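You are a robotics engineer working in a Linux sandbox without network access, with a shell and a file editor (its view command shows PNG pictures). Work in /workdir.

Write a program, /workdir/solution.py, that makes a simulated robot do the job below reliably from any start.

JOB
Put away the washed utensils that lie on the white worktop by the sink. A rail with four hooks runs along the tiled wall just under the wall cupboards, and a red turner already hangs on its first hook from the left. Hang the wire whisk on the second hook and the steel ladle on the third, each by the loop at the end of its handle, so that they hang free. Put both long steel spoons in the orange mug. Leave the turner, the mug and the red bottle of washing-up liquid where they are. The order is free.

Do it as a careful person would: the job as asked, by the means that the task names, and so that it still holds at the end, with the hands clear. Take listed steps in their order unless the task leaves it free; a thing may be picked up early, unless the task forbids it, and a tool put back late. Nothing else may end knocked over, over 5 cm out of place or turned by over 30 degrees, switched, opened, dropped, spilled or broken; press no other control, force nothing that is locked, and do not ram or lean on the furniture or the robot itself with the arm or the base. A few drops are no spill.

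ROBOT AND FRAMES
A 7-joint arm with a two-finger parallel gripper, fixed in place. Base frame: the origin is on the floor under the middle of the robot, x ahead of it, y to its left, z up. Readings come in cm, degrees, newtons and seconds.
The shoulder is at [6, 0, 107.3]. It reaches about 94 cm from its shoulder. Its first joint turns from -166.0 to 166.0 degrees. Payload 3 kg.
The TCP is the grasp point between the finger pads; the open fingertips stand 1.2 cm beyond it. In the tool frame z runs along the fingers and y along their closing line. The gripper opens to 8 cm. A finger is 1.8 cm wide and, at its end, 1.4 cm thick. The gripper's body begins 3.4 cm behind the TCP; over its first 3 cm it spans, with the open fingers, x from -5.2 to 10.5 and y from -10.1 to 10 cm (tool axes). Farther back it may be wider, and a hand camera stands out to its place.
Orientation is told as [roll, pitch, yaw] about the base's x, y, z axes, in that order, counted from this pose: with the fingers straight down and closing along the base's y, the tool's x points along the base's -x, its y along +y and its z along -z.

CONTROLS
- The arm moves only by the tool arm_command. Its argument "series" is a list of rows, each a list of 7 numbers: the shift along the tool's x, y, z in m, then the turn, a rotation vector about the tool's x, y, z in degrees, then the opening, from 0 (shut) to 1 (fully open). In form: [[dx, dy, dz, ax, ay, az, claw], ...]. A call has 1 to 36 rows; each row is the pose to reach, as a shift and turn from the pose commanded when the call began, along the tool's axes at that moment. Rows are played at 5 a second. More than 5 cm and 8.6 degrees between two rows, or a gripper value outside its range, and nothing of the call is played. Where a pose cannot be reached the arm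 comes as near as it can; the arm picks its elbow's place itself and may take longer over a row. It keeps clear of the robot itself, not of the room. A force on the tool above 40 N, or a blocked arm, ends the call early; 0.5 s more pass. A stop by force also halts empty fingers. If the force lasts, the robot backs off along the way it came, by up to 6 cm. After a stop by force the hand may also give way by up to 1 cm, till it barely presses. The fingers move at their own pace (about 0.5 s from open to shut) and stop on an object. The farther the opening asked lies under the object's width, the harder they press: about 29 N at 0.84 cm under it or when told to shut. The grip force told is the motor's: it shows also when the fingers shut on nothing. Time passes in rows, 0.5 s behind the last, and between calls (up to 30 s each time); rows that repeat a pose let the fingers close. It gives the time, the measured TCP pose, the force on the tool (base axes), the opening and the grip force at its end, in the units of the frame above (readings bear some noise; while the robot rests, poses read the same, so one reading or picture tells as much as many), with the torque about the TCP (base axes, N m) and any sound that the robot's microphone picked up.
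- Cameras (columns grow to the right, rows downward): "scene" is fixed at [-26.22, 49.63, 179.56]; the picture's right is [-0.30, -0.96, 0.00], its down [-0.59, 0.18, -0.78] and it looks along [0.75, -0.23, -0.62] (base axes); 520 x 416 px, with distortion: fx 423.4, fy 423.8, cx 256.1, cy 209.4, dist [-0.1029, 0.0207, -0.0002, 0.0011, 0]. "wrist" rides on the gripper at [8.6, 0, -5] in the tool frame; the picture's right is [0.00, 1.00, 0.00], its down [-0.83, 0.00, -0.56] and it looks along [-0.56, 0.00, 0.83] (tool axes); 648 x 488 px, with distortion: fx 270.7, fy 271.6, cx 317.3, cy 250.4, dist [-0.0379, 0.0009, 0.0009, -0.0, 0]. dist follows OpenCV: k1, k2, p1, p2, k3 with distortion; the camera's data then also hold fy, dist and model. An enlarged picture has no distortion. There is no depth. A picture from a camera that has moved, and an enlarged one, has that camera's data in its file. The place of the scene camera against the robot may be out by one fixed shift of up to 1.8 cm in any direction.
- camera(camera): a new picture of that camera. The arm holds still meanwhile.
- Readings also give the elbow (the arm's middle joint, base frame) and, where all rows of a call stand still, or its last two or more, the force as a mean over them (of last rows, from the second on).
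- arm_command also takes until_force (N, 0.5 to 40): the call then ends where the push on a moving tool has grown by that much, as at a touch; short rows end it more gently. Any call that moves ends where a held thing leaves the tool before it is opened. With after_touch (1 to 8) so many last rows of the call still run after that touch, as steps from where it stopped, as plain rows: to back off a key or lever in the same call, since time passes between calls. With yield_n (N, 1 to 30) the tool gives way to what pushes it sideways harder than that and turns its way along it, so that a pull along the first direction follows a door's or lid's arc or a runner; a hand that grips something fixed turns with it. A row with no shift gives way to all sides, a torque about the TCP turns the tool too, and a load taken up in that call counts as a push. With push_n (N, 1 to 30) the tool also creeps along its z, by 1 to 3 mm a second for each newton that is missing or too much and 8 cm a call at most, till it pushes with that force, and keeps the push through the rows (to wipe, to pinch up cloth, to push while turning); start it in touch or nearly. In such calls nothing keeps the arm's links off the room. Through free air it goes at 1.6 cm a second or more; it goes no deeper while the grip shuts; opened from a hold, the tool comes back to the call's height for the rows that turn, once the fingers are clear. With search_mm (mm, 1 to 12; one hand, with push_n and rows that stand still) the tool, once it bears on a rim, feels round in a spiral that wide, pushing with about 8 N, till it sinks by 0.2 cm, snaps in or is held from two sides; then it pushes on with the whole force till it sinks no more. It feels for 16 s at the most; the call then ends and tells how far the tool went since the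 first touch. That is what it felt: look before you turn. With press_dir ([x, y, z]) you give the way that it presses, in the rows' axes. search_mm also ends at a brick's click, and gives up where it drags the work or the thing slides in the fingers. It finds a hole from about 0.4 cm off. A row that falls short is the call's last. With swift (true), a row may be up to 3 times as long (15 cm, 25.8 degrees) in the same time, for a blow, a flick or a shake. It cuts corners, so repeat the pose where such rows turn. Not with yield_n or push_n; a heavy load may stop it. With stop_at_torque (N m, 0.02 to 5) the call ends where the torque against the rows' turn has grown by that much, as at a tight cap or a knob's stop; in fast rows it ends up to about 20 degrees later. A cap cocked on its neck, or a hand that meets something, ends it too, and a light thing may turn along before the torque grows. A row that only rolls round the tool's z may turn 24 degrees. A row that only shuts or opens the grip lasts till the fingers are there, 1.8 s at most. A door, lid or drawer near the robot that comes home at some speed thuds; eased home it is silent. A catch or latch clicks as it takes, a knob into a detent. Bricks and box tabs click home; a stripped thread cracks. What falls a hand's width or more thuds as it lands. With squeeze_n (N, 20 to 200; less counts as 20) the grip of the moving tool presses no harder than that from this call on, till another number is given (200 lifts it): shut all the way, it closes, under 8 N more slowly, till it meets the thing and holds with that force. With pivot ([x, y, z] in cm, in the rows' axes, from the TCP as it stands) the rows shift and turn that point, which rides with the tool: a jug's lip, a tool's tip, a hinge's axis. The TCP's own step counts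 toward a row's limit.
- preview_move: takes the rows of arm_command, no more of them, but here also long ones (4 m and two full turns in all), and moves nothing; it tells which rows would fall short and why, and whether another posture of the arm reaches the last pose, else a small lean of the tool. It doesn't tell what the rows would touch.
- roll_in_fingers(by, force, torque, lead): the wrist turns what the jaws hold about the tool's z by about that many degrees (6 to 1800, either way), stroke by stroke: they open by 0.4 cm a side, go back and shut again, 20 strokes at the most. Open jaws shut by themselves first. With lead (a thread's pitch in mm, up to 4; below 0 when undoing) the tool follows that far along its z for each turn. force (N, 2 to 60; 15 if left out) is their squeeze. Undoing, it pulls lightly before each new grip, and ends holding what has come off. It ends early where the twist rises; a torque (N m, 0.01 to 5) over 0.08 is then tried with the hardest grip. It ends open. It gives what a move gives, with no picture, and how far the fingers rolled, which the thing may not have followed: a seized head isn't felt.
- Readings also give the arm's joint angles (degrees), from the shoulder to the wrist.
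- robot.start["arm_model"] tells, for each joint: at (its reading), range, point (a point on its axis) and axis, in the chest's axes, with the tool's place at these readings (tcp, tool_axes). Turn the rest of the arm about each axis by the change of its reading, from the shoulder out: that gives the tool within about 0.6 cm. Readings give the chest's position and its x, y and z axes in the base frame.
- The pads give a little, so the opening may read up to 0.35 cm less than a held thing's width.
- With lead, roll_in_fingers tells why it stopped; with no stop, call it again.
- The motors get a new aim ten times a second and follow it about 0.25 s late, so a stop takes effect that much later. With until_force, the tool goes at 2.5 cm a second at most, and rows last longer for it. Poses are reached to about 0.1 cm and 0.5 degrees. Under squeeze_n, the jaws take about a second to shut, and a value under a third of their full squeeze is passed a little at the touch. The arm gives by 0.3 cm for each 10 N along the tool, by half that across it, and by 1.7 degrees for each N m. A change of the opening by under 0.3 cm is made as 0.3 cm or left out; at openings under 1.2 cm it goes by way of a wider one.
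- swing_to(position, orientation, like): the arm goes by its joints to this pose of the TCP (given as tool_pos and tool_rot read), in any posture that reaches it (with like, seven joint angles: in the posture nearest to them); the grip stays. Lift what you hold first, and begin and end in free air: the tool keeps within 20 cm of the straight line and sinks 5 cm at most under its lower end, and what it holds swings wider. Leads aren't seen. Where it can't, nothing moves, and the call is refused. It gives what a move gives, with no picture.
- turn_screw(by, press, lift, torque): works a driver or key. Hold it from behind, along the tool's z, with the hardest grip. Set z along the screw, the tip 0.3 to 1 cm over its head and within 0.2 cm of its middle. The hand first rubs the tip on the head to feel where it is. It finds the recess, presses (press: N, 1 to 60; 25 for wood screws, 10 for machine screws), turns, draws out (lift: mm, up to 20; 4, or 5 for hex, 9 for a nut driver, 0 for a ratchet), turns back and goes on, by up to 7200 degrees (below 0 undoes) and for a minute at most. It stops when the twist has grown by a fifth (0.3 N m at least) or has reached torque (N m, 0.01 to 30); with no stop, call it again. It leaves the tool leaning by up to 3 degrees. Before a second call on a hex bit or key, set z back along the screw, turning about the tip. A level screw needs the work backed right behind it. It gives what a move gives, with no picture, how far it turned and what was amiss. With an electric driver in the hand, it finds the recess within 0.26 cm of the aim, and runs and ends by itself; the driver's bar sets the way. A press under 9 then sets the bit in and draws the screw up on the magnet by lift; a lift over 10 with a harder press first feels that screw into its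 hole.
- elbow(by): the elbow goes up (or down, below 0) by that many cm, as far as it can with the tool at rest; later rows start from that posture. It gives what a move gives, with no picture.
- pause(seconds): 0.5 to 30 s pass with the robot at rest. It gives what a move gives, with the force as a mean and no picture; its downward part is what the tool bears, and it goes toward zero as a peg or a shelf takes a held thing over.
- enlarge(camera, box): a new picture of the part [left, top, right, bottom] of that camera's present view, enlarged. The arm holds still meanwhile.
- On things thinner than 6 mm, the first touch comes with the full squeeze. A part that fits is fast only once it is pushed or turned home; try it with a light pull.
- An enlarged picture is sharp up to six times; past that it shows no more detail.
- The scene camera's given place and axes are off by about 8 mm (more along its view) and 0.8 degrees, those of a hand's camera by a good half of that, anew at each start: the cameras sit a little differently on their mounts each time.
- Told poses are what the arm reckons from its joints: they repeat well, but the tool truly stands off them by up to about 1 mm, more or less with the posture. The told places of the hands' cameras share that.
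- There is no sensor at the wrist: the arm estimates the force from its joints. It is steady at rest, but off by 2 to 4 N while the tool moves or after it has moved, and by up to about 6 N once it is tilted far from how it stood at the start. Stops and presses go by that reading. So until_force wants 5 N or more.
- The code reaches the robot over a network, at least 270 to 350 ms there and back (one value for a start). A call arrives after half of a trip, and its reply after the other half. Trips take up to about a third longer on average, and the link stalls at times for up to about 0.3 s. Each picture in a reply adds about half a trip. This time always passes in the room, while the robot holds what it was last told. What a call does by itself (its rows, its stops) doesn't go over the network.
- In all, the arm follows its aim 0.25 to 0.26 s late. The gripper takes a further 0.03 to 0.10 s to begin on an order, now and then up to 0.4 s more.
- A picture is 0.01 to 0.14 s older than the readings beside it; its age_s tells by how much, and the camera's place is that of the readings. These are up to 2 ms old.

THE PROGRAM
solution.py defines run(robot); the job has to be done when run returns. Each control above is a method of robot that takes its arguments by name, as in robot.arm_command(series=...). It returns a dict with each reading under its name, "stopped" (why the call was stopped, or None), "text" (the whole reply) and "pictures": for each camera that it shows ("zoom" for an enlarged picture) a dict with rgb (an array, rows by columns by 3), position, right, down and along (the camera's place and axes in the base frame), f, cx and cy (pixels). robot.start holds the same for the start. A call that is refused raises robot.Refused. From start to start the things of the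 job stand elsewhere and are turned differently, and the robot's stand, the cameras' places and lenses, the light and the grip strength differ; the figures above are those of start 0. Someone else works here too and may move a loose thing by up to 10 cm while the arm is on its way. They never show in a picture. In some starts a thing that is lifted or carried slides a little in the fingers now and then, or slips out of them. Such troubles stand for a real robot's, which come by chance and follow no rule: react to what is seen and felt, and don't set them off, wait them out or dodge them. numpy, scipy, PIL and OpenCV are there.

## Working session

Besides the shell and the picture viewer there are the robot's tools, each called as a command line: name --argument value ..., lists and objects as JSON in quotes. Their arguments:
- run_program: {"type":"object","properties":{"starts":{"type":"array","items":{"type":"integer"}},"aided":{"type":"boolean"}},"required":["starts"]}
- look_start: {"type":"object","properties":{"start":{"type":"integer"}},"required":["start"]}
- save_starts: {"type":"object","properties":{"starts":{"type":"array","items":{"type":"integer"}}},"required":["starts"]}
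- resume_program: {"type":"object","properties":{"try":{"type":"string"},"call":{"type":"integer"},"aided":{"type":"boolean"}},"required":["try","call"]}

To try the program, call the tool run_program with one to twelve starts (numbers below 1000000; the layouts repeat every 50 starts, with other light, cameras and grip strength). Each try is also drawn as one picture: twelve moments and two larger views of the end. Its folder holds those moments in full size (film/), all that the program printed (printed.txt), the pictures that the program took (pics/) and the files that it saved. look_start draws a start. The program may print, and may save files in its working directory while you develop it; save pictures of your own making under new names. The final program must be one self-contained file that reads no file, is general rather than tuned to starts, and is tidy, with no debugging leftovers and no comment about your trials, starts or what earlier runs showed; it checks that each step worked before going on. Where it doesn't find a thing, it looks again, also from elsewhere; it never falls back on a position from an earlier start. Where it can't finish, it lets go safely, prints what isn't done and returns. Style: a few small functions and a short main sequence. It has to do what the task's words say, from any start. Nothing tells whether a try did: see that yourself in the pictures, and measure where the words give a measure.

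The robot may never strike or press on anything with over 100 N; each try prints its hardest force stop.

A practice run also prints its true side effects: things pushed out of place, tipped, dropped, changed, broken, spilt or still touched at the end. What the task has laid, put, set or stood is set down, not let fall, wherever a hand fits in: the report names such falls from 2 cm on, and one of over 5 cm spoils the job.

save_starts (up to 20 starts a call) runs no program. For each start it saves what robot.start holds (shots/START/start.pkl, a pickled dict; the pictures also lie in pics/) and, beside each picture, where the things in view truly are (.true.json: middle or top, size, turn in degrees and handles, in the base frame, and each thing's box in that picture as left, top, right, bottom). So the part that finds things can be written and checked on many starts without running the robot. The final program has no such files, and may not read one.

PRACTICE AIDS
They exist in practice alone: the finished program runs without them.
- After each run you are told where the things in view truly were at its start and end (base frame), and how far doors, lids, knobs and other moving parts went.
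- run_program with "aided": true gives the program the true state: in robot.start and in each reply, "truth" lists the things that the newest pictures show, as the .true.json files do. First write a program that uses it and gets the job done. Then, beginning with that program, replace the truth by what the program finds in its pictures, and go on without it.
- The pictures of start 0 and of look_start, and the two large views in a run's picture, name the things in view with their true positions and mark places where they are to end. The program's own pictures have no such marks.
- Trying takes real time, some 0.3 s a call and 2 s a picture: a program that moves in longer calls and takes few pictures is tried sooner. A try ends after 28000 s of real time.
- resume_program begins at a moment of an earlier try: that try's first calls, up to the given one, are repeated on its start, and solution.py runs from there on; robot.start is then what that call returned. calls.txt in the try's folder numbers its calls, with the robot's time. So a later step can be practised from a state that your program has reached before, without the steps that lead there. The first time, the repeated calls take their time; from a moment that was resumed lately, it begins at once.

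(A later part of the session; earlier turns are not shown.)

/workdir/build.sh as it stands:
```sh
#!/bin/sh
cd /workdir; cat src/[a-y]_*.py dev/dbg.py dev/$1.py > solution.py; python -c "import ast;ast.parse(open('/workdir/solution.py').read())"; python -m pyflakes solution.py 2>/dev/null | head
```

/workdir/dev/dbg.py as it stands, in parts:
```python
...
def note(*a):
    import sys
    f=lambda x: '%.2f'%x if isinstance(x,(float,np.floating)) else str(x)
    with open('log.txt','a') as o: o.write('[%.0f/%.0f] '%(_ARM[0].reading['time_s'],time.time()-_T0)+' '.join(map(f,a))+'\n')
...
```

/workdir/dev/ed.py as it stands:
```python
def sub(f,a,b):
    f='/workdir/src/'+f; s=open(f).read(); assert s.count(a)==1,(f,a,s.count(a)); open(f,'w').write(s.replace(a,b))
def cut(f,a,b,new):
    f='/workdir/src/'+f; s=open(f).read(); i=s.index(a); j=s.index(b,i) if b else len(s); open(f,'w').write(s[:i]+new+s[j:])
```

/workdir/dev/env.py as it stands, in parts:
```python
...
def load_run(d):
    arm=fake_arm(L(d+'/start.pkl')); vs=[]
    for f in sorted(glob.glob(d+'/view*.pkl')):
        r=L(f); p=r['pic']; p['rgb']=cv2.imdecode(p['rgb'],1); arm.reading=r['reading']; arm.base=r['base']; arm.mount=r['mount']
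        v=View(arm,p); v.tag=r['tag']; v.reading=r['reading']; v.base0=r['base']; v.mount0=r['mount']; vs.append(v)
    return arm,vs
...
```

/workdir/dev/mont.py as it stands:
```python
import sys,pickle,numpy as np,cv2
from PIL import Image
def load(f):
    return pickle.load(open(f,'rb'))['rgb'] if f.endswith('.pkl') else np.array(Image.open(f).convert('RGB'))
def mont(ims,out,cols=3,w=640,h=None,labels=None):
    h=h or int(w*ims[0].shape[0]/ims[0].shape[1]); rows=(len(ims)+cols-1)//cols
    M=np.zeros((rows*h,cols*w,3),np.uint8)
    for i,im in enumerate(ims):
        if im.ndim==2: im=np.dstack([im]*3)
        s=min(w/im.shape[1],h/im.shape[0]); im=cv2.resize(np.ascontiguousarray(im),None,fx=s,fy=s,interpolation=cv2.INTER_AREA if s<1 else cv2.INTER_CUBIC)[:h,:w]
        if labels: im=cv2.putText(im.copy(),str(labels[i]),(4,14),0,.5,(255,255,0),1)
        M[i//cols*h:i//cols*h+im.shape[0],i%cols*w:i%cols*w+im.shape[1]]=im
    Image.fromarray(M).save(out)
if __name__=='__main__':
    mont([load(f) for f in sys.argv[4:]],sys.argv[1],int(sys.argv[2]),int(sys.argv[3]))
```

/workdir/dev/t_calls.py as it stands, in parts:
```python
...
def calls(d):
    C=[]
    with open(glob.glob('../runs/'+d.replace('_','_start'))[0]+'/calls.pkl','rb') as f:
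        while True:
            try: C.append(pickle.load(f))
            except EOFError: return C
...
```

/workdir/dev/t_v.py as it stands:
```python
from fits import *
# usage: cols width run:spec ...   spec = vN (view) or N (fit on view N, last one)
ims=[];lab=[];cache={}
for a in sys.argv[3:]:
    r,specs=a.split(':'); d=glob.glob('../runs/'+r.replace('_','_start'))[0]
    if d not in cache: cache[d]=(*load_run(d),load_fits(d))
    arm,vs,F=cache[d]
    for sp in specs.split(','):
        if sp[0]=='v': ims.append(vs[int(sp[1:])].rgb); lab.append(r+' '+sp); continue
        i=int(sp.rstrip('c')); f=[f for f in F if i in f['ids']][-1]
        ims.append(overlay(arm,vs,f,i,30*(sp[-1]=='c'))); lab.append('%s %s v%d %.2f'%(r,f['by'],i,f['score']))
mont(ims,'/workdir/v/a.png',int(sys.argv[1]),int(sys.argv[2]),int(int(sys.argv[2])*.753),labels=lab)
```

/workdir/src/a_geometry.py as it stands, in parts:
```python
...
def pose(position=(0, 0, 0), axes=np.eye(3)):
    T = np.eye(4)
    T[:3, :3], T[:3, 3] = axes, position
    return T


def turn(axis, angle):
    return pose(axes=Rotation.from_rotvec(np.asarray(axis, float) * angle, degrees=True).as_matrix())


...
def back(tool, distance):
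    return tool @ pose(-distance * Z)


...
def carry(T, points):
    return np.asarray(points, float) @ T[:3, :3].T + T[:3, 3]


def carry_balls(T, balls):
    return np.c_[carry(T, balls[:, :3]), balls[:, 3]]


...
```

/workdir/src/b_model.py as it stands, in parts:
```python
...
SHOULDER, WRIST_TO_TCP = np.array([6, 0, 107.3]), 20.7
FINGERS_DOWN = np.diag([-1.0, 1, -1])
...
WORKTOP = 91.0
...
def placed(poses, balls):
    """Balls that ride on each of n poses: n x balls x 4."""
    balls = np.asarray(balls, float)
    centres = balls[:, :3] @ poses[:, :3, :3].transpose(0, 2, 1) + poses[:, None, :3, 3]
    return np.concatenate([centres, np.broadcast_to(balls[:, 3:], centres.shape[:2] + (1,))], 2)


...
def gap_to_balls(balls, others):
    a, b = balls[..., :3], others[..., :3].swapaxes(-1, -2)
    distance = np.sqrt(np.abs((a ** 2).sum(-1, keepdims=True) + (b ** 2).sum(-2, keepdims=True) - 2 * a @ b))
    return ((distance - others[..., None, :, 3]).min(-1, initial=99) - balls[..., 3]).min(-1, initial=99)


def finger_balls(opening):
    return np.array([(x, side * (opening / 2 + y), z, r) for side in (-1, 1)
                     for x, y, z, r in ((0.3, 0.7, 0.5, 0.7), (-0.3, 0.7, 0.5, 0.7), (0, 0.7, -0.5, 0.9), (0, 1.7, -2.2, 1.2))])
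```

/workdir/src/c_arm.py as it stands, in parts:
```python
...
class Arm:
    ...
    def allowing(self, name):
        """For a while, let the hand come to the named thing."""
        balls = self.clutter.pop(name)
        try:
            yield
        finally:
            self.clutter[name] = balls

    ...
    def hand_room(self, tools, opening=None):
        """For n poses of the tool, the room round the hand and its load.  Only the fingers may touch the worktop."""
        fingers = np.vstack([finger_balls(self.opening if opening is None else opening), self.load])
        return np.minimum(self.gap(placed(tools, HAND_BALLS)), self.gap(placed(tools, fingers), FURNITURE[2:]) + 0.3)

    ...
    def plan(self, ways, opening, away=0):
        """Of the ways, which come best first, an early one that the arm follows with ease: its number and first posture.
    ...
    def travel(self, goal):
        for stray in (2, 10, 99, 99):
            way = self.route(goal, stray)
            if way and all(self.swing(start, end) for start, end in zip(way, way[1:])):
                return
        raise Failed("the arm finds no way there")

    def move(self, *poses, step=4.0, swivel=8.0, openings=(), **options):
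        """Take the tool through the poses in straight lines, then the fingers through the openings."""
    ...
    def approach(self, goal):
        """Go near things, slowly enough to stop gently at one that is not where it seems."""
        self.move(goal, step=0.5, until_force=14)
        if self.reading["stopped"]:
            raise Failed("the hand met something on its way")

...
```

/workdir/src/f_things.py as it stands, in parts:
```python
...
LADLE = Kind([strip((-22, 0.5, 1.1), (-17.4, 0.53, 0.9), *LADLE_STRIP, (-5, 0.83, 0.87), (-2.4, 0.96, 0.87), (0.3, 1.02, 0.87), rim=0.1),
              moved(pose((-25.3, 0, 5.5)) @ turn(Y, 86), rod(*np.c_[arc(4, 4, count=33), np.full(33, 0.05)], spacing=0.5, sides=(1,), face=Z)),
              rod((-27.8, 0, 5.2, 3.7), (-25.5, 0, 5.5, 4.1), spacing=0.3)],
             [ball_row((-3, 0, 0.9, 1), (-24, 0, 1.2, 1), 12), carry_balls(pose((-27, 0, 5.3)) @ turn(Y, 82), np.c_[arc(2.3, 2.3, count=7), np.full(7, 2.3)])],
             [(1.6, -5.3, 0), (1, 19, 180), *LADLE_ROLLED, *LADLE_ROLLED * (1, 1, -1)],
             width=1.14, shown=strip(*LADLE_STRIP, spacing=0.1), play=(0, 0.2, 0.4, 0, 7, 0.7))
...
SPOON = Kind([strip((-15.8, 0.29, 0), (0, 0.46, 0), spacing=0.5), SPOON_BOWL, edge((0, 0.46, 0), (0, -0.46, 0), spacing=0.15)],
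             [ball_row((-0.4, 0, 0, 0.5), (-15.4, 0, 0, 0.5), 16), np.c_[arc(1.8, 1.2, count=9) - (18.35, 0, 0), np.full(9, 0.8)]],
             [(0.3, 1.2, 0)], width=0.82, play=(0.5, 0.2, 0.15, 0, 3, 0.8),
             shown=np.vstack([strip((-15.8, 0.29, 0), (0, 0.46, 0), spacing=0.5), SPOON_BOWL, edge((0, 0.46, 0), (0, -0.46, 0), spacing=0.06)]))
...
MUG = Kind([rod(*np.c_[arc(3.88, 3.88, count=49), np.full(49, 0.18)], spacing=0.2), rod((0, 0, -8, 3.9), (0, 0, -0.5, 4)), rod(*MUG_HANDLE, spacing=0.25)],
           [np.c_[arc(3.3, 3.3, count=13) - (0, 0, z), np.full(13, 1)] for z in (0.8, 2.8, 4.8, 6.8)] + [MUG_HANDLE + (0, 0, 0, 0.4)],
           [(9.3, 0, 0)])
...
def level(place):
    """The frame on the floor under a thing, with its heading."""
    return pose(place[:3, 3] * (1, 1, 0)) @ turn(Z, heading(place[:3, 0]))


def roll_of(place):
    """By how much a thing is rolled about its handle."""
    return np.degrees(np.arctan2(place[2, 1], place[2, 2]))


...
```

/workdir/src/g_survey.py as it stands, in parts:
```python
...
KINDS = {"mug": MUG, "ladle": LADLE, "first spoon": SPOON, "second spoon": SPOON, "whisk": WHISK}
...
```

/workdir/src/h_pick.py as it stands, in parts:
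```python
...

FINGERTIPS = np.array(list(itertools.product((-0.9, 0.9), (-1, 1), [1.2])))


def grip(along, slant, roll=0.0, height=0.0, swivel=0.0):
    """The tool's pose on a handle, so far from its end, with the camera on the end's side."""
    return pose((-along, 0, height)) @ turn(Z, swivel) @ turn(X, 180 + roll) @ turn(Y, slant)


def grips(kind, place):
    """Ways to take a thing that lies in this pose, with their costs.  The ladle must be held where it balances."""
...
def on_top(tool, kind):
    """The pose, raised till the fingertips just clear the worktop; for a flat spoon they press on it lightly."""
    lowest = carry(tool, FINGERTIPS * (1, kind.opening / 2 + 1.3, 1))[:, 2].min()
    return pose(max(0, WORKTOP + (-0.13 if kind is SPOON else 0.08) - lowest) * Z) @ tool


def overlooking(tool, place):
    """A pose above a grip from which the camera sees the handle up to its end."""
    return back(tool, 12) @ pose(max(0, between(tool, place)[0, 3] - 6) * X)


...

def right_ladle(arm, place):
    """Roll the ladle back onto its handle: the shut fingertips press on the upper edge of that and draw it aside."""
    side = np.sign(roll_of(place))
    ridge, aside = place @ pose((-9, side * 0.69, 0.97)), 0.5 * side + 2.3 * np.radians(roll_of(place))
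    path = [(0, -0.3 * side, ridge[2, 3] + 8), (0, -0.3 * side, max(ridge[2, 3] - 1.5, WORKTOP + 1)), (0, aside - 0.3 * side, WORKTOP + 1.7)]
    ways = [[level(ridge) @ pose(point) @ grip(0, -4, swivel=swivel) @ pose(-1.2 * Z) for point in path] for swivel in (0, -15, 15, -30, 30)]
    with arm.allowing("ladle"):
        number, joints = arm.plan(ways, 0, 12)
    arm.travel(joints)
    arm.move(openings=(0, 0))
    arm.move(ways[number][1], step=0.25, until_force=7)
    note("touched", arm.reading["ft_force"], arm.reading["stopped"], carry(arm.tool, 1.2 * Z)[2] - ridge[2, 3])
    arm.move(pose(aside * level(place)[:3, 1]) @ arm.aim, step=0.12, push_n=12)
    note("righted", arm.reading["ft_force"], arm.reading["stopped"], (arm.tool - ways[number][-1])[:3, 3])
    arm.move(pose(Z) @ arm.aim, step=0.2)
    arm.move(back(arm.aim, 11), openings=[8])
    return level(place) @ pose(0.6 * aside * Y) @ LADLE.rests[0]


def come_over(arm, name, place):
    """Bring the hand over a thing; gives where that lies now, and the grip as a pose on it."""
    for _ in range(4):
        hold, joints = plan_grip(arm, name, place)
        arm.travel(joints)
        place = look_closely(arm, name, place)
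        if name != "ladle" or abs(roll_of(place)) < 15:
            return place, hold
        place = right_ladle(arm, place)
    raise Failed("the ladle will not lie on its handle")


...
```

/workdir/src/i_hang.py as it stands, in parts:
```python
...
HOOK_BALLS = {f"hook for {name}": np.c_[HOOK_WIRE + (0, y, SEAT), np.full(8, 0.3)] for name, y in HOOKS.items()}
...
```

```bash
cd /workdir/dev && cat > /tmp/t1.py <<'E'
from env import *
arm,vs=load_run('/workdir/runs/036_start70')
print(arm.base, carry(arm.base,SHOULDER))
def P(k,x,y,h,r=0): return pose((x,y,0))@turn(Z,h)@k.rests[r]
S={'mug':P(MUG,-39,-61.6,-23),'first spoon':P(SPOON,-52.4,-32.7,123),'second spoon':P(SPOON,-31.4,-52,-81.6)}
lad=P(LADLE,-17.2,-30.9,2,8); print(roll_of(lad))
arm.clutter={n:carry_balls(T,KINDS[n].balls) for n,T in S.items()}|HOOK_BALLS
arm.clutter['ladle']=carry_balls(lad,LADLE.balls)
place=level(lad)@LADLE.rests[0]
with arm.allowing('ladle'):
  for c,h in grips(LADLE,place):
    t=on_top(place@h,LADLE); w=[overlooking(t,place),back(t,4),t,pose(13*Z)@t]
    print(c,arm.hand_room(np.array(w),LADLE.opening),{n:gap_to_balls(placed(t[None],finger_balls(LADLE.opening)),b) for n,b in arm.clutter.items() if 'hook' not in n})
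E
PYTHONPATH=. python /tmp/t1.py
```

```text
Traceback (most recent call last):
  File "/tmp/t1.py", line 1, in <module>
    from env import *
  File "/workdir/dev/env.py", line 3, in <module>
    from mont import mont
  File "/workdir/dev/mont.py", line 1, in <module>
    import sys,pickle,numpy as np,cv2
ModuleNotFoundError: No module named 'cv2'
```

```bash
cd /workdir/dev && cat > /workdir/dev/py <<'E'
#!/bin/sh
cd /workdir/dev; OMP_NUM_THREADS=1 OPENBLAS_NUM_THREADS=1 PYTHONPATH=/workdir/dev:$PYTHONPATH exec python "$@"
E
chmod +x py; ./py /tmp/t1.py
```

```text
[[  1.    -0.     0.   -86.48]
 [  0.     1.     0.   -10.21]
 [  0.     0.     1.     0.  ]
 [  0.     0.     0.     1.  ]] [-80.48 -10.18 107.3 ]
-53.99999999999999
1.6 [ 0.98  2.94 -0.78  9.12] {'mug': array([21.84]), 'first spoon': array([12.05]), 'second spoon': array([-1.08])}
0.0 [ 2.67  2.93 -0.69  8.21] {'mug': array([21.89]), 'first spoon': array([12.41]), 'second spoon': array([-0.99])}
1.6 [ 4.48  3.02 -0.43  7.34] {'mug': array([22.01]), 'first spoon': array([12.75]), 'second spoon': array([-0.73])}
2.6 [ 1.28  2.98 -0.29  8.97] {'mug': array([21.95]), 'first spoon': array([12.55]), 'second spoon': array([-0.59])}
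1.0 [ 2.63  3.01 -0.48  7.91] {'mug': array([21.99]), 'first spoon': array([12.79]), 'second spoon': array([-0.78])}
2.6 [ 4.21  3.12 -0.72  6.95] {'mug': array([22.1]), 'first spoon': array([13.09]), 'second spoon': array([-1.02])}
3.6 [ 0.78  2.99 -0.76  7.94] {'mug': array([21.84]), 'first spoon': array([12.22]), 'second spoon': array([-1.06])}
2.0 [ 2.73  3.02 -0.71  7.15] {'mug': array([21.93]), 'first spoon': array([12.58]), 'second spoon': array([-1.01])}
3.6 [ 4.77  3.09 -0.46  6.52] {'mug': array([22.08]), 'first spoon': array([12.91]), 'second spoon': array([-0.76])}
```

```bash
cd /workdir/dev && cat > /tmp/e9.py <<'E'
from ed import *
cut('h_pick.py','def right_ladle','def come_over','''def right_ladle(arm, place):
    """Roll the ladle back towards lying on its handle: the shut fingertips press on the upper edge of that and draw it aside.

    From far over it is only rolled to its last stop but one, for it easily goes too far."""
    side, roll = np.sign(roll_of(place)), abs(roll_of(place))
    stages = [(side * aside, WORKTOP + height) for angle, aside, height in LADLE_RIDGE if 30 * (roll > 45) <= angle < roll + 1][::-1]
    path = np.array([stages[0] + np.array((0, 8)), stages[0] + np.array((0, 1)), *stages])
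    ridge = level(place @ pose((-9, side * 0.69, 0.97))) @ pose((path[0, 0] - 0.3 * side) * Y)
    ways = [[ridge @ pose((0, -aside, height)) @ grip(0, -4, swivel=swivel) @ pose(-1.2 * Z) for aside, height in path]
            for swivel in (0, -15, 15, -30, 30)]
    with arm.allowing("ladle"):
        number, joints = arm.plan(ways, 0, 12)
    arm.travel(joints)
    arm.move(openings=(0, 0))
    arm.approach(ways[number][1])
    arm.move(*ways[number][2:], step=0.12, until_force=16)
    note("righted", roll_of(place), arm.reading["ft_force"], arm.reading["stopped"], (arm.tool - ways[number][-1])[:3, 3])
    arm.move(pose(Z) @ arm.aim, step=0.2)
    arm.move(back(arm.aim, 11), openings=[8])
    return level(place) @ pose(0.6 * (path[0, 0] - path[-1, 0]) * Y) @ LADLE.rests[0]


''')
sub('h_pick.py','''FINGERTIPS = np.array(list(itertools.product((-0.9, 0.9), (-1, 1), [1.2])))
''','''FINGERTIPS = np.array(list(itertools.product((-0.9, 0.9), (-1, 1), [1.2])))
LADLE_RIDGE = [(0, -0.1, 1.53), (0, 0, 1.73), (30, 1, 2.11), (54, 1.97, 2.47), (84, 3.34, 2.77),     # as the ladle rolls, how far aside
               (115, 4.99, 3.32), (150, 7.05, 3.43), (180, 8.73, 3.01)]                              # and up its handle's edge is
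''')
E
./py /tmp/e9.py; grep -n "LADLE_RIDGE" ../src/*.py; sed -n 1,20p ed.py; cat ../sum.sh ../logs.sh
```

```text
../src/h_pick.py:6:LADLE_RIDGE = [(0, -0.1, 1.53), (0, 0, 1.73), (30, 1, 2.11), (54, 1.97, 2.47), (84, 3.34, 2.77),     # as the ladle rolls, how far aside
../src/h_pick.py:142:    stages = [(side * aside, WORKTOP + height) for angle, aside, height in LADLE_RIDGE if 30 * (roll > 45) <= angle < roll + 1][::-1]
def sub(f,a,b):
    f='/workdir/src/'+f; s=open(f).read(); assert s.count(a)==1,(f,a,s.count(a)); open(f,'w').write(s.replace(a,b))
def cut(f,a,b,new):
    f='/workdir/src/'+f; s=open(f).read(); i=s.index(a); j=s.index(b,i) if b else len(s); open(f,'w').write(s[:i]+new+s[j:])
#!/bin/sh
n=${1:-$(ls /workdir/runs | tail -1 | cut -c1-3)}
for d in /workdir/runs/${n}_*; do echo "== $(basename $d) $(tail -1 $d/log.txt | cut -d' ' -f1) $(tail -1 $d/printed.txt | cut -c1-100)"; grep "FAILED\|refused\|lay down\|STOP\|TRUE moved\|TRUE.*\] \[.*\] *\[" $d/log.txt | cut -c1-200; done
#!/bin/sh
n=${1:-$(ls /workdir/runs | tail -1 | cut -c1-3)}
for d in /workdir/runs/${n}_*; do echo "== $d"; cut -c1-${2:-220} $d/log.txt; done
```

```bash
cd /workdir && ./build.sh drop2 && tail -25 solution.py | cut -c1-150
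```

```text
_rl=right_ladle
def right_ladle(arm,place):
    p=_rl(arm,place); truth_of('ladle'); return p
def run(robot):
    arm=Arm(robot); arm.base=np.array([[0.7088440057133651, 0.7053652781107327, 0.0, -86.67680731361975], [-0.7053652781107326, 0.708844005713365, 0.0
    sign=1
    for k, roll in enumerate((-45,75,-90,115,-65,0)):
        try:
            free_hand(arm)
            places=survey(arm,{},SURVEYS[k%2]); truth_of('ladle')
            if 'ladle' not in places: continue
            note('ROLL',roll_of(places['ladle']))
            pick(arm,'ladle',places.pop('ladle'))
            if not roll: break
            ways=[]
            for h in (98,101,104,107,110):
              for yaw in (0,20,-20,45,-45):
                tool=arm.tool_for(pose((-33,-27,h))@turn(Z,yaw)@turn(X,sign*roll)@pose(15*X))
                ways.append([pose(6*Z)@tool,tool])
            ways=[ways[i] for i in arm.ranked([w[1] for w in ways],np.arange(len(ways))/2,3)]
            n,joints=arm.plan(ways,3,5); arm.travel(joints); arm.move(ways[n][1])
            note('DROP',sign*roll,(arm.tool@arm.held)[:3,3])
            arm.release([3,3,3],5)
        except (Failed, robot.Refused) as trouble:
            note("FAILED", trouble)
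```

resume_program --try "033_start67" --call 65 --aided true

```text
start 67: the program ran to its end; ended at 671 s after 219 calls; force stops 0; side effects: ladle is still touched; picture: runs/037_start67/film.png
truly, at the start (base frame, cm): long spoon middle [55.8, 7.8, 91.2], turned -135.0 degrees; mug middle [71.7, -6.5, 95.6], turned 106.0 degrees; whisk middle [45.3, 43.6, 93.7], turned -124.0 degrees; second utensil rail hook top [54.1, 68.2, 142.5], turned -45.0 degrees; ladle middle [45.3, 25.5, 95.4], turned -135.0 degrees; third utensil rail hook top [61.2, 61.2, 142.5], turned -45.0 degrees; long spoon middle [48.8, 5.9, 91.2], turned 39.0 degrees
truly, at the end (base frame, cm): long spoon middle [55.8, 7.8, 91.2], turned -135.0 degrees; mug middle [71.7, -6.5, 95.6], turned 106.0 degrees; whisk middle [45.3, 43.6, 93.7], turned -124.0 degrees; second utensil rail hook top [54.1, 68.2, 142.5], turned -45.0 degrees; ladle middle [45.3, 31.7, 94.3], turned -85.0 degrees; third utensil rail hook top [61.2, 61.2, 142.5], turned -45.0 degrees; long spoon middle [48.8, 5.9, 91.2], turned 39.0 degrees; washing-up liquid middle [78.5, 38.9, 102.2], turned -45.0 degrees; food waste dryer start key middle [74.5, 13.0, 98.0], slid to -0.0 (shut 0.0, open 0.2); food waste dryer middle [84.1, 19.1, 101.0], turned -45.0 degrees; food waste dryer stop key middle [78.0, 9.4, 98.0], slid to -0.0 (shut 0.0, open 0.2); tap lever middle [43.1, 77.5, 98.2], turned to -0.0 degrees (shut 0.0, open 40.0); waste dryer lid middle [84.0, 18.9, 113.8], turned to -0.0 degrees (shut 0.0, open 95.0)
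truly, parts that move: purifier temperature dial turns from 0 (shut) to 120 (open) degrees: -0 at the start, -0 to -0 on the way, -0 at the end; purifier half cup key slides from 0 (shut) to 2 (open) mm: -0 at the start, -0 to -0 on the way, -0 at the end; purifier full cup key slides from 0 (shut) to 2 (open) mm: -0 at the start, -0 to -0 on the way, -0 at the end; hot water unlock key slides from 0 (shut) to 2 (open) mm: -0 at the start, -0 to -0 on the way, -0 at the end; food waste dryer start key slides from 0 (shut) to 2 (open) mm: -0 at the start, -0 to -0 on the way, -0 at the end; waste dryer lid turns from 0 (shut) to 95 (open) degrees: -0 at the start, -0 to -0 on the way, -0 at the end; food waste dryer stop key slides from 0 (shut) to 2 (open) mm: -0 at the start, -0 to -0 on the way, -0 at the end; tap spout turns from 0 (shut) to 60 (open) degrees: 0 at the start, 0 to 0 on the way, 0 at the end
```

```bash
cd /workdir; grep -v "TRUE\|spot\|end " runs/037_start67/log.txt | cut -c1-190
```

```text
[138/64]    truth ladle [-33.   -28.31  95.  ] -152.00 32
[138/64] ROLL 30.00
[173/126] close ladle 0.94 [ 0.14 -0.22  0.12  0.01  0.04  0.06] 30.00 4
[189/155] righted 30.00 [-2.1, -0.8, 12.8] None [ 0.02 -0.03  0.48]
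[194/164]    truth ladle [-32.23 -26.26  95.4 ] -152.00 4
[195/172] close ladle 0.86 [-0.09  0.53  0.01  0.34  0.    3.65] 0.00 5
[206/192] close ladle 1.00 [-0.   -0.16  0.   -0.06 -0.   -0.61] 0.00 6
[210/200] down [-0.03  0.02 -0.02 -0.01  0.1   0.11] [-0.1, 0.5, 3.9] None
[212/204] grip 1.18 41.70
[215/217] held ladle 1.22 [-0.   -0.15  0.18  0.   -1.    0.09] 1.18 7
[223/242] DROP -45 [-18.89 -21.83  98.03]
[254/336]    truth ladle [-32.5 -25.3  95. ] -119.00 28
[254/336] ROLL -30.00
[295/407] close ladle 0.92 [-0.1   0.28  0.17  0.02 -0.11  0.2 ] -30.00 13
[311/435] righted -30.00 [-2.8, -1.5, 12.6] None [ 0.01 -0.03  0.38]
[315/445]    truth ladle [-31.79 -27.42  95.4 ] -119.00 0
[317/453] close ladle 0.76 [-0.06 -0.62  0.01 -0.36 -0.   -3.85] 0.00 14
[328/472] close ladle 0.79 [-0.    0.26  0.    0.08 -0.    0.82] 0.00 15
[332/479] down [-0.04 -0.02 -0.02 -0.19  0.   -0.06] [-0.9, -0.4, 2.6] None
[334/483] grip 1.18 41.90
[337/495] held ladle 1.10 [-0.   -0.02  0.1  -0.   -1.63  0.24] 1.18 16
[337/496] FAILED the arm can't get there
[340/501] lay down ladle [-12.  -26.   92.6   0.   -5.3   0. ]
[377/609]    truth ladle [-26.22 -25.63  95.4 ] -135.00 0
[377/609] ROLL 0.00
[415/683] close ladle 0.87 [-0.07 -1.7   0.01 -0.38  0.   -4.1 ] 0.00 21
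[426/706] close ladle 0.72 [-0.    0.17  0.    0.07 -0.    0.77] 0.00 22
[430/713] down [-0.02 -0.04 -0.02 -0.01  0.    0.2 ] [-1.5, 0.1, 4.2] None
[432/718] grip 1.12 42.30
[436/731] held ladle 1.34 [-0.   -0.15 -0.06  0.   -2.75  0.22] 1.12 23
[449/770] DROP -90 [-22.4  -16.33 104.03]
[482/885]    truth ladle [-31.73 -20.02  94.3 ] -88.00 125
[482/885] ROLL -115.00
[530/978] close ladle 0.91 [-0.94 -0.09  0.88 30.71 -0.64 -6.88] -84.00 29
[542/1000] FAILED the hand met something on its way
[567/1084]    truth ladle [-31.92 -19.65  94.3 ] -86.00 125
[618/1214]    truth ladle [-31.98 -19.63  94.3 ] -86.00 125
[618/1214] ROLL -115.00
[656/1284] close ladle 0.93 [-0.59  0.28 -0.08 31.09  1.94 -6.45] -84.00 39
[670/1309] FAILED the hand met something on its way
```

```bash
cd /workdir/dev && cat t_tilt.py t_calls.py; grep -n "" ../runs/037_start67/log.txt | sed -n '/530/,$p' | cut -c1-200 | head -30; cat > /tmp/t2.py <<'E'
from env import *
f=open('/workdir/runs/037_start67/calls.pkl','rb')
while True:
    try: c=pickle.load(f)
    except EOFError: break
    if 525<c['time_s']<550 or c['time_s']>655:
        T=c['base']@pose(c['tool_pos'],Rotation.from_euler("xyz",c["tool_rot"],degrees=True).as_matrix()@FINGERS_DOWN)
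        t=[t for t in c.get('truth',[]) if t['name']=='ladle']
        print(c['who'],c['time_s'],carry(T,1.2*Z),c['ft_force'],c['stopped'] and c['stopped'][:50],t and (carry(c['base'],t[0]['centre']),t[0]['yaw'],t[0].get('tilt'),t[0].get('handles') and carry(c['base'],t[0]['handles'][0])))
E
./py /tmp/t2.py; ./py t_v.py 2 648 037_67:29,39
```

```text
from t_calls import *
d,t0,t1=sys.argv[1],float(sys.argv[2]),float(sys.argv[3])
for c in calls(d):
    if t0<=c['time_s']<=t1:
        K=c['base']@toolof(c); t=[t for t in c.get('truth',[]) if 'ladle' in t['name'] and 'centre' in t]
        print(c['time_s'],c['who'],'tip',carry(K,1.2*Z),'w %.2f'%c['gripper_width'],c['ft_force'],*([carry(c['base'],t[0]['centre']),carry(c['base'],t[0]['handles'][0]),t[0]['yaw'],t[0].get('tilt')] if t else []))
from env import *
def calls(d):
    C=[]
    with open(glob.glob('../runs/'+d.replace('_','_start'))[0]+'/calls.pkl','rb') as f:
        while True:
            try: C.append(pickle.load(f))
            except EOFError: return C
def toolof(c): return pose(c['tool_pos'],Rotation.from_euler('xyz',c['tool_rot'],degrees=True).as_matrix()@FINGERS_DOWN)
if __name__=='__main__':
  d,t0,t1,nm=sys.argv[1],float(sys.argv[2]),float(sys.argv[3]),sys.argv[4]
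  np.set_printoptions(precision=1)
  for c in calls(d):
    if t0<=c['time_s']<=t1:
        T=toolof(c); K=c['base']@T; Ti=np.linalg.inv(T)
        ts=[np.r_[carry(Ti,t['centre']),carry(Ti,t['handles'][0]) if t.get('handles') else []] for t in c.get('truth',[]) if nm in t['name'] and 'centre' in t]
        print(c['time_s'],c['who'],'at',K[:3,3],'up',K[2,:3],'w %.2f'%c['gripper_width'],c['grip_force'],c['ft_force'],np.array2string(min(ts,key=lambda p:np.linalg.norm(p[:3])),precision=2) if ts else '',(c['stopped'] or '')[:50])
65:[530/978] close ladle 0.91 [-0.94 -0.09  0.88 30.71 -0.64 -6.88] -84.00 29
66:[542/1000] FAILED the hand met something on its way
67:[567/1057] spot mug 0.73 [-40.99 -67.03] 63.71
68:[567/1063] spot ladle 0.42 [-41.61 -55.44] -88.25
69:[567/1066] spot first spoon 0.73 [-41.49 -33.6 ] 90.41
70:[567/1070] spot second spoon 0.73 [-48.36 -50.8 ] -95.38
71:[567/1075] spot whisk 0.57 [-9.7  -8.36] 11.31
72:[567/1080] spot ladle 0.37 [-20.53 -10.9 ] 53.67
73:[567/1084] spot whisk 0.57 [-9.7  -8.37] 11.31
74:[567/1084]    truth ladle [-31.92 -19.65  94.3 ] -86.00 125
75:[618/1183] spot mug 0.75 [-41.17 -67.02] 63.11
76:[618/1190] spot ladle 0.41 [-20.71 -10.73] 54.29
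77:[618/1194] spot first spoon 0.84 [-41.41 -33.65] 90.43
78:[618/1199] spot second spoon 0.77 [-48.69 -50.9 ] -95.70
79:[618/1203] spot whisk 0.54 [-10.12  -8.47] 11.19
80:[618/1210] spot ladle 0.41 [-20.99 -10.79] 54.65
81:[618/1214] spot whisk 0.57 [-9.67 -8.29] 11.84
82:[618/1214]    truth ladle [-31.98 -19.63  94.3 ] -86.00 125
83:[618/1214] ROLL -115.00
84:[656/1284] close ladle 0.93 [-0.59  0.28 -0.08 31.09  1.94 -6.45] -84.00 39
85:[670/1309] FAILED the hand met something on its way
come_over 525.5 [-31.41 -30.28 115.11] [0.4, 1.2, 3.6] None (array([-31.73, -20.02,  94.3 ]), -88.0, 125, array([-26.29, -17.24,  95.5 ]))
come_over 527.0 [-28.53 -26.4  111.09] [0.3, -1.6, 3.2] None (array([-31.73, -20.02,  94.3 ]), -88.0, 125, array([-26.29, -17.24,  95.5 ]))
come_over 528.6 [-26.19 -22.24 107.26] [0.1, 0.0, 3.3] None (array([-31.73, -20.02,  94.3 ]), -88.0, 125, array([-26.29, -17.24,  95.5 ]))
come_over 530.1 [-24.26 -17.67 104.06] [-1.2, -0.2, 2.3] None (array([-31.73, -20.02,  94.3 ]), -88.0, 125, array([-26.29, -17.24,  95.5 ]))
right_ladle 536.7 [-27.49 -18.75 101.72] [-2.4, 1.5, 2.9] None (array([-31.73, -20.02,  94.3 ]), -88.0, 125, array([-26.29, -17.24,  95.5 ]))
right_ladle 538.5 [-27.39 -18.71 101.76] [-2.7, 0.4, 3.4] None (array([-31.73, -20.02,  94.3 ]), -88.0, 125, array([-26.29, -17.24,  95.5 ]))
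right_ladle 542.0 [-27.35 -18.82  96.67] [0.1, 0.1, 4.9] stopped in row 13: the force on the tool changed b (array([-31.73, -20.02,  94.3 ]), -88.0, 124, array([-26.22, -17.31,  95.5 ]))
free_hand 543.2 [-27.38 -18.78  96.68] [0.7, 0.8, 5.3] None (array([-31.73, -20.02,  94.3 ]), -88.0, 124, array([-26.29, -17.24,  95.5 ]))
free_hand 544.6 [-27.43 -18.74  96.68] [0.9, 0.6, 1.5] None (array([-32.22, -19.66,  94.3 ]), -86.0, 125, array([-26.93, -16.75,  95.5 ]))
free_hand 546.9 [-27.   -18.23 105.66] [0.3, -0.9, 2.1] None (array([-32.22, -19.66,  94.3 ]), -86.0, 125, array([-26.93, -16.75,  95.5 ]))
survey 548.9 [-27.94 -18.27 110.64] [-1.0, -0.1, 2.0] None (array([-32.22, -19.66,  94.3 ]), -86.0, 125, array([-26.93, -16.75,  95.5 ]))
come_over 656.4 [-24.81 -16.1  103.54] [-0.1, 0.7, 1.8] None (array([-31.98, -19.63,  94.3 ]), -86.0, 125, array([-26.69, -16.72,  95.5 ]))
right_ladle 663.8 [-25.92 -16.87 102.32] [0.2, 1.0, 4.1] None (array([-31.98, -19.63,  94.3 ]), -86.0, 125, array([-26.69, -16.72,  95.5 ]))
right_ladle 665.1 [-27.42 -17.88 101.73] [-0.1, -0.5, 3.1] None (array([-31.98, -19.63,  94.3 ]), -86.0, 125, array([-26.69, -16.72,  95.5 ]))
right_ladle 666.8 [-27.41 -17.87 101.73] [0.0, -0.4, 3.1] None (array([-31.98, -19.63,  94.3 ]), -86.0, 125, array([-26.69, -16.72,  95.5 ]))
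right_ladle 670.4 [-27.3  -17.97  96.57] [-0.8, -0.4, 4.6] stopped in row 14: the force on the tool changed b (array([-31.98, -19.63,  94.3 ]), -85.0, 122, array([-26.69, -16.72,  95.4 ]))
```

View /workdir/v/a.png

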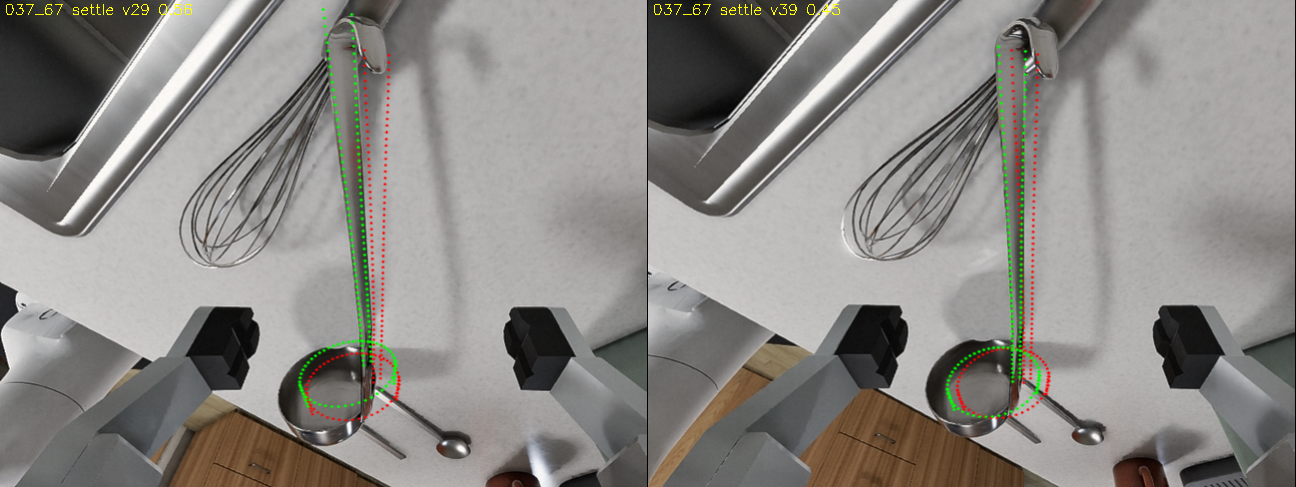

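```bash
cd /workdir/dev && (./py dry.py 0 4 1 3 & ./py dry.py 4 8 1 3; wait) 2>&1 | cut -c1-250; cd ..; ./build.sh full
```

```text
0  27s 254 calls OK {} ['slide first spoon']
4  27s 259 calls OK {} []
5  19s 248 calls OK {} ['slide second spoon']
1  20s 235 calls OK {} []
2  25s 248 calls OK {} ['slide first spoon']
6  26s 257 calls OK {} []
3  25s 246 calls OK {} ['slide second spoon']
7  53s 336 calls OK {'free_hand': np.float64(-0.0), 'swing_to': np.float64(-0.0)} ["FAILED the arm can't get there", 'lay down whisk']
```

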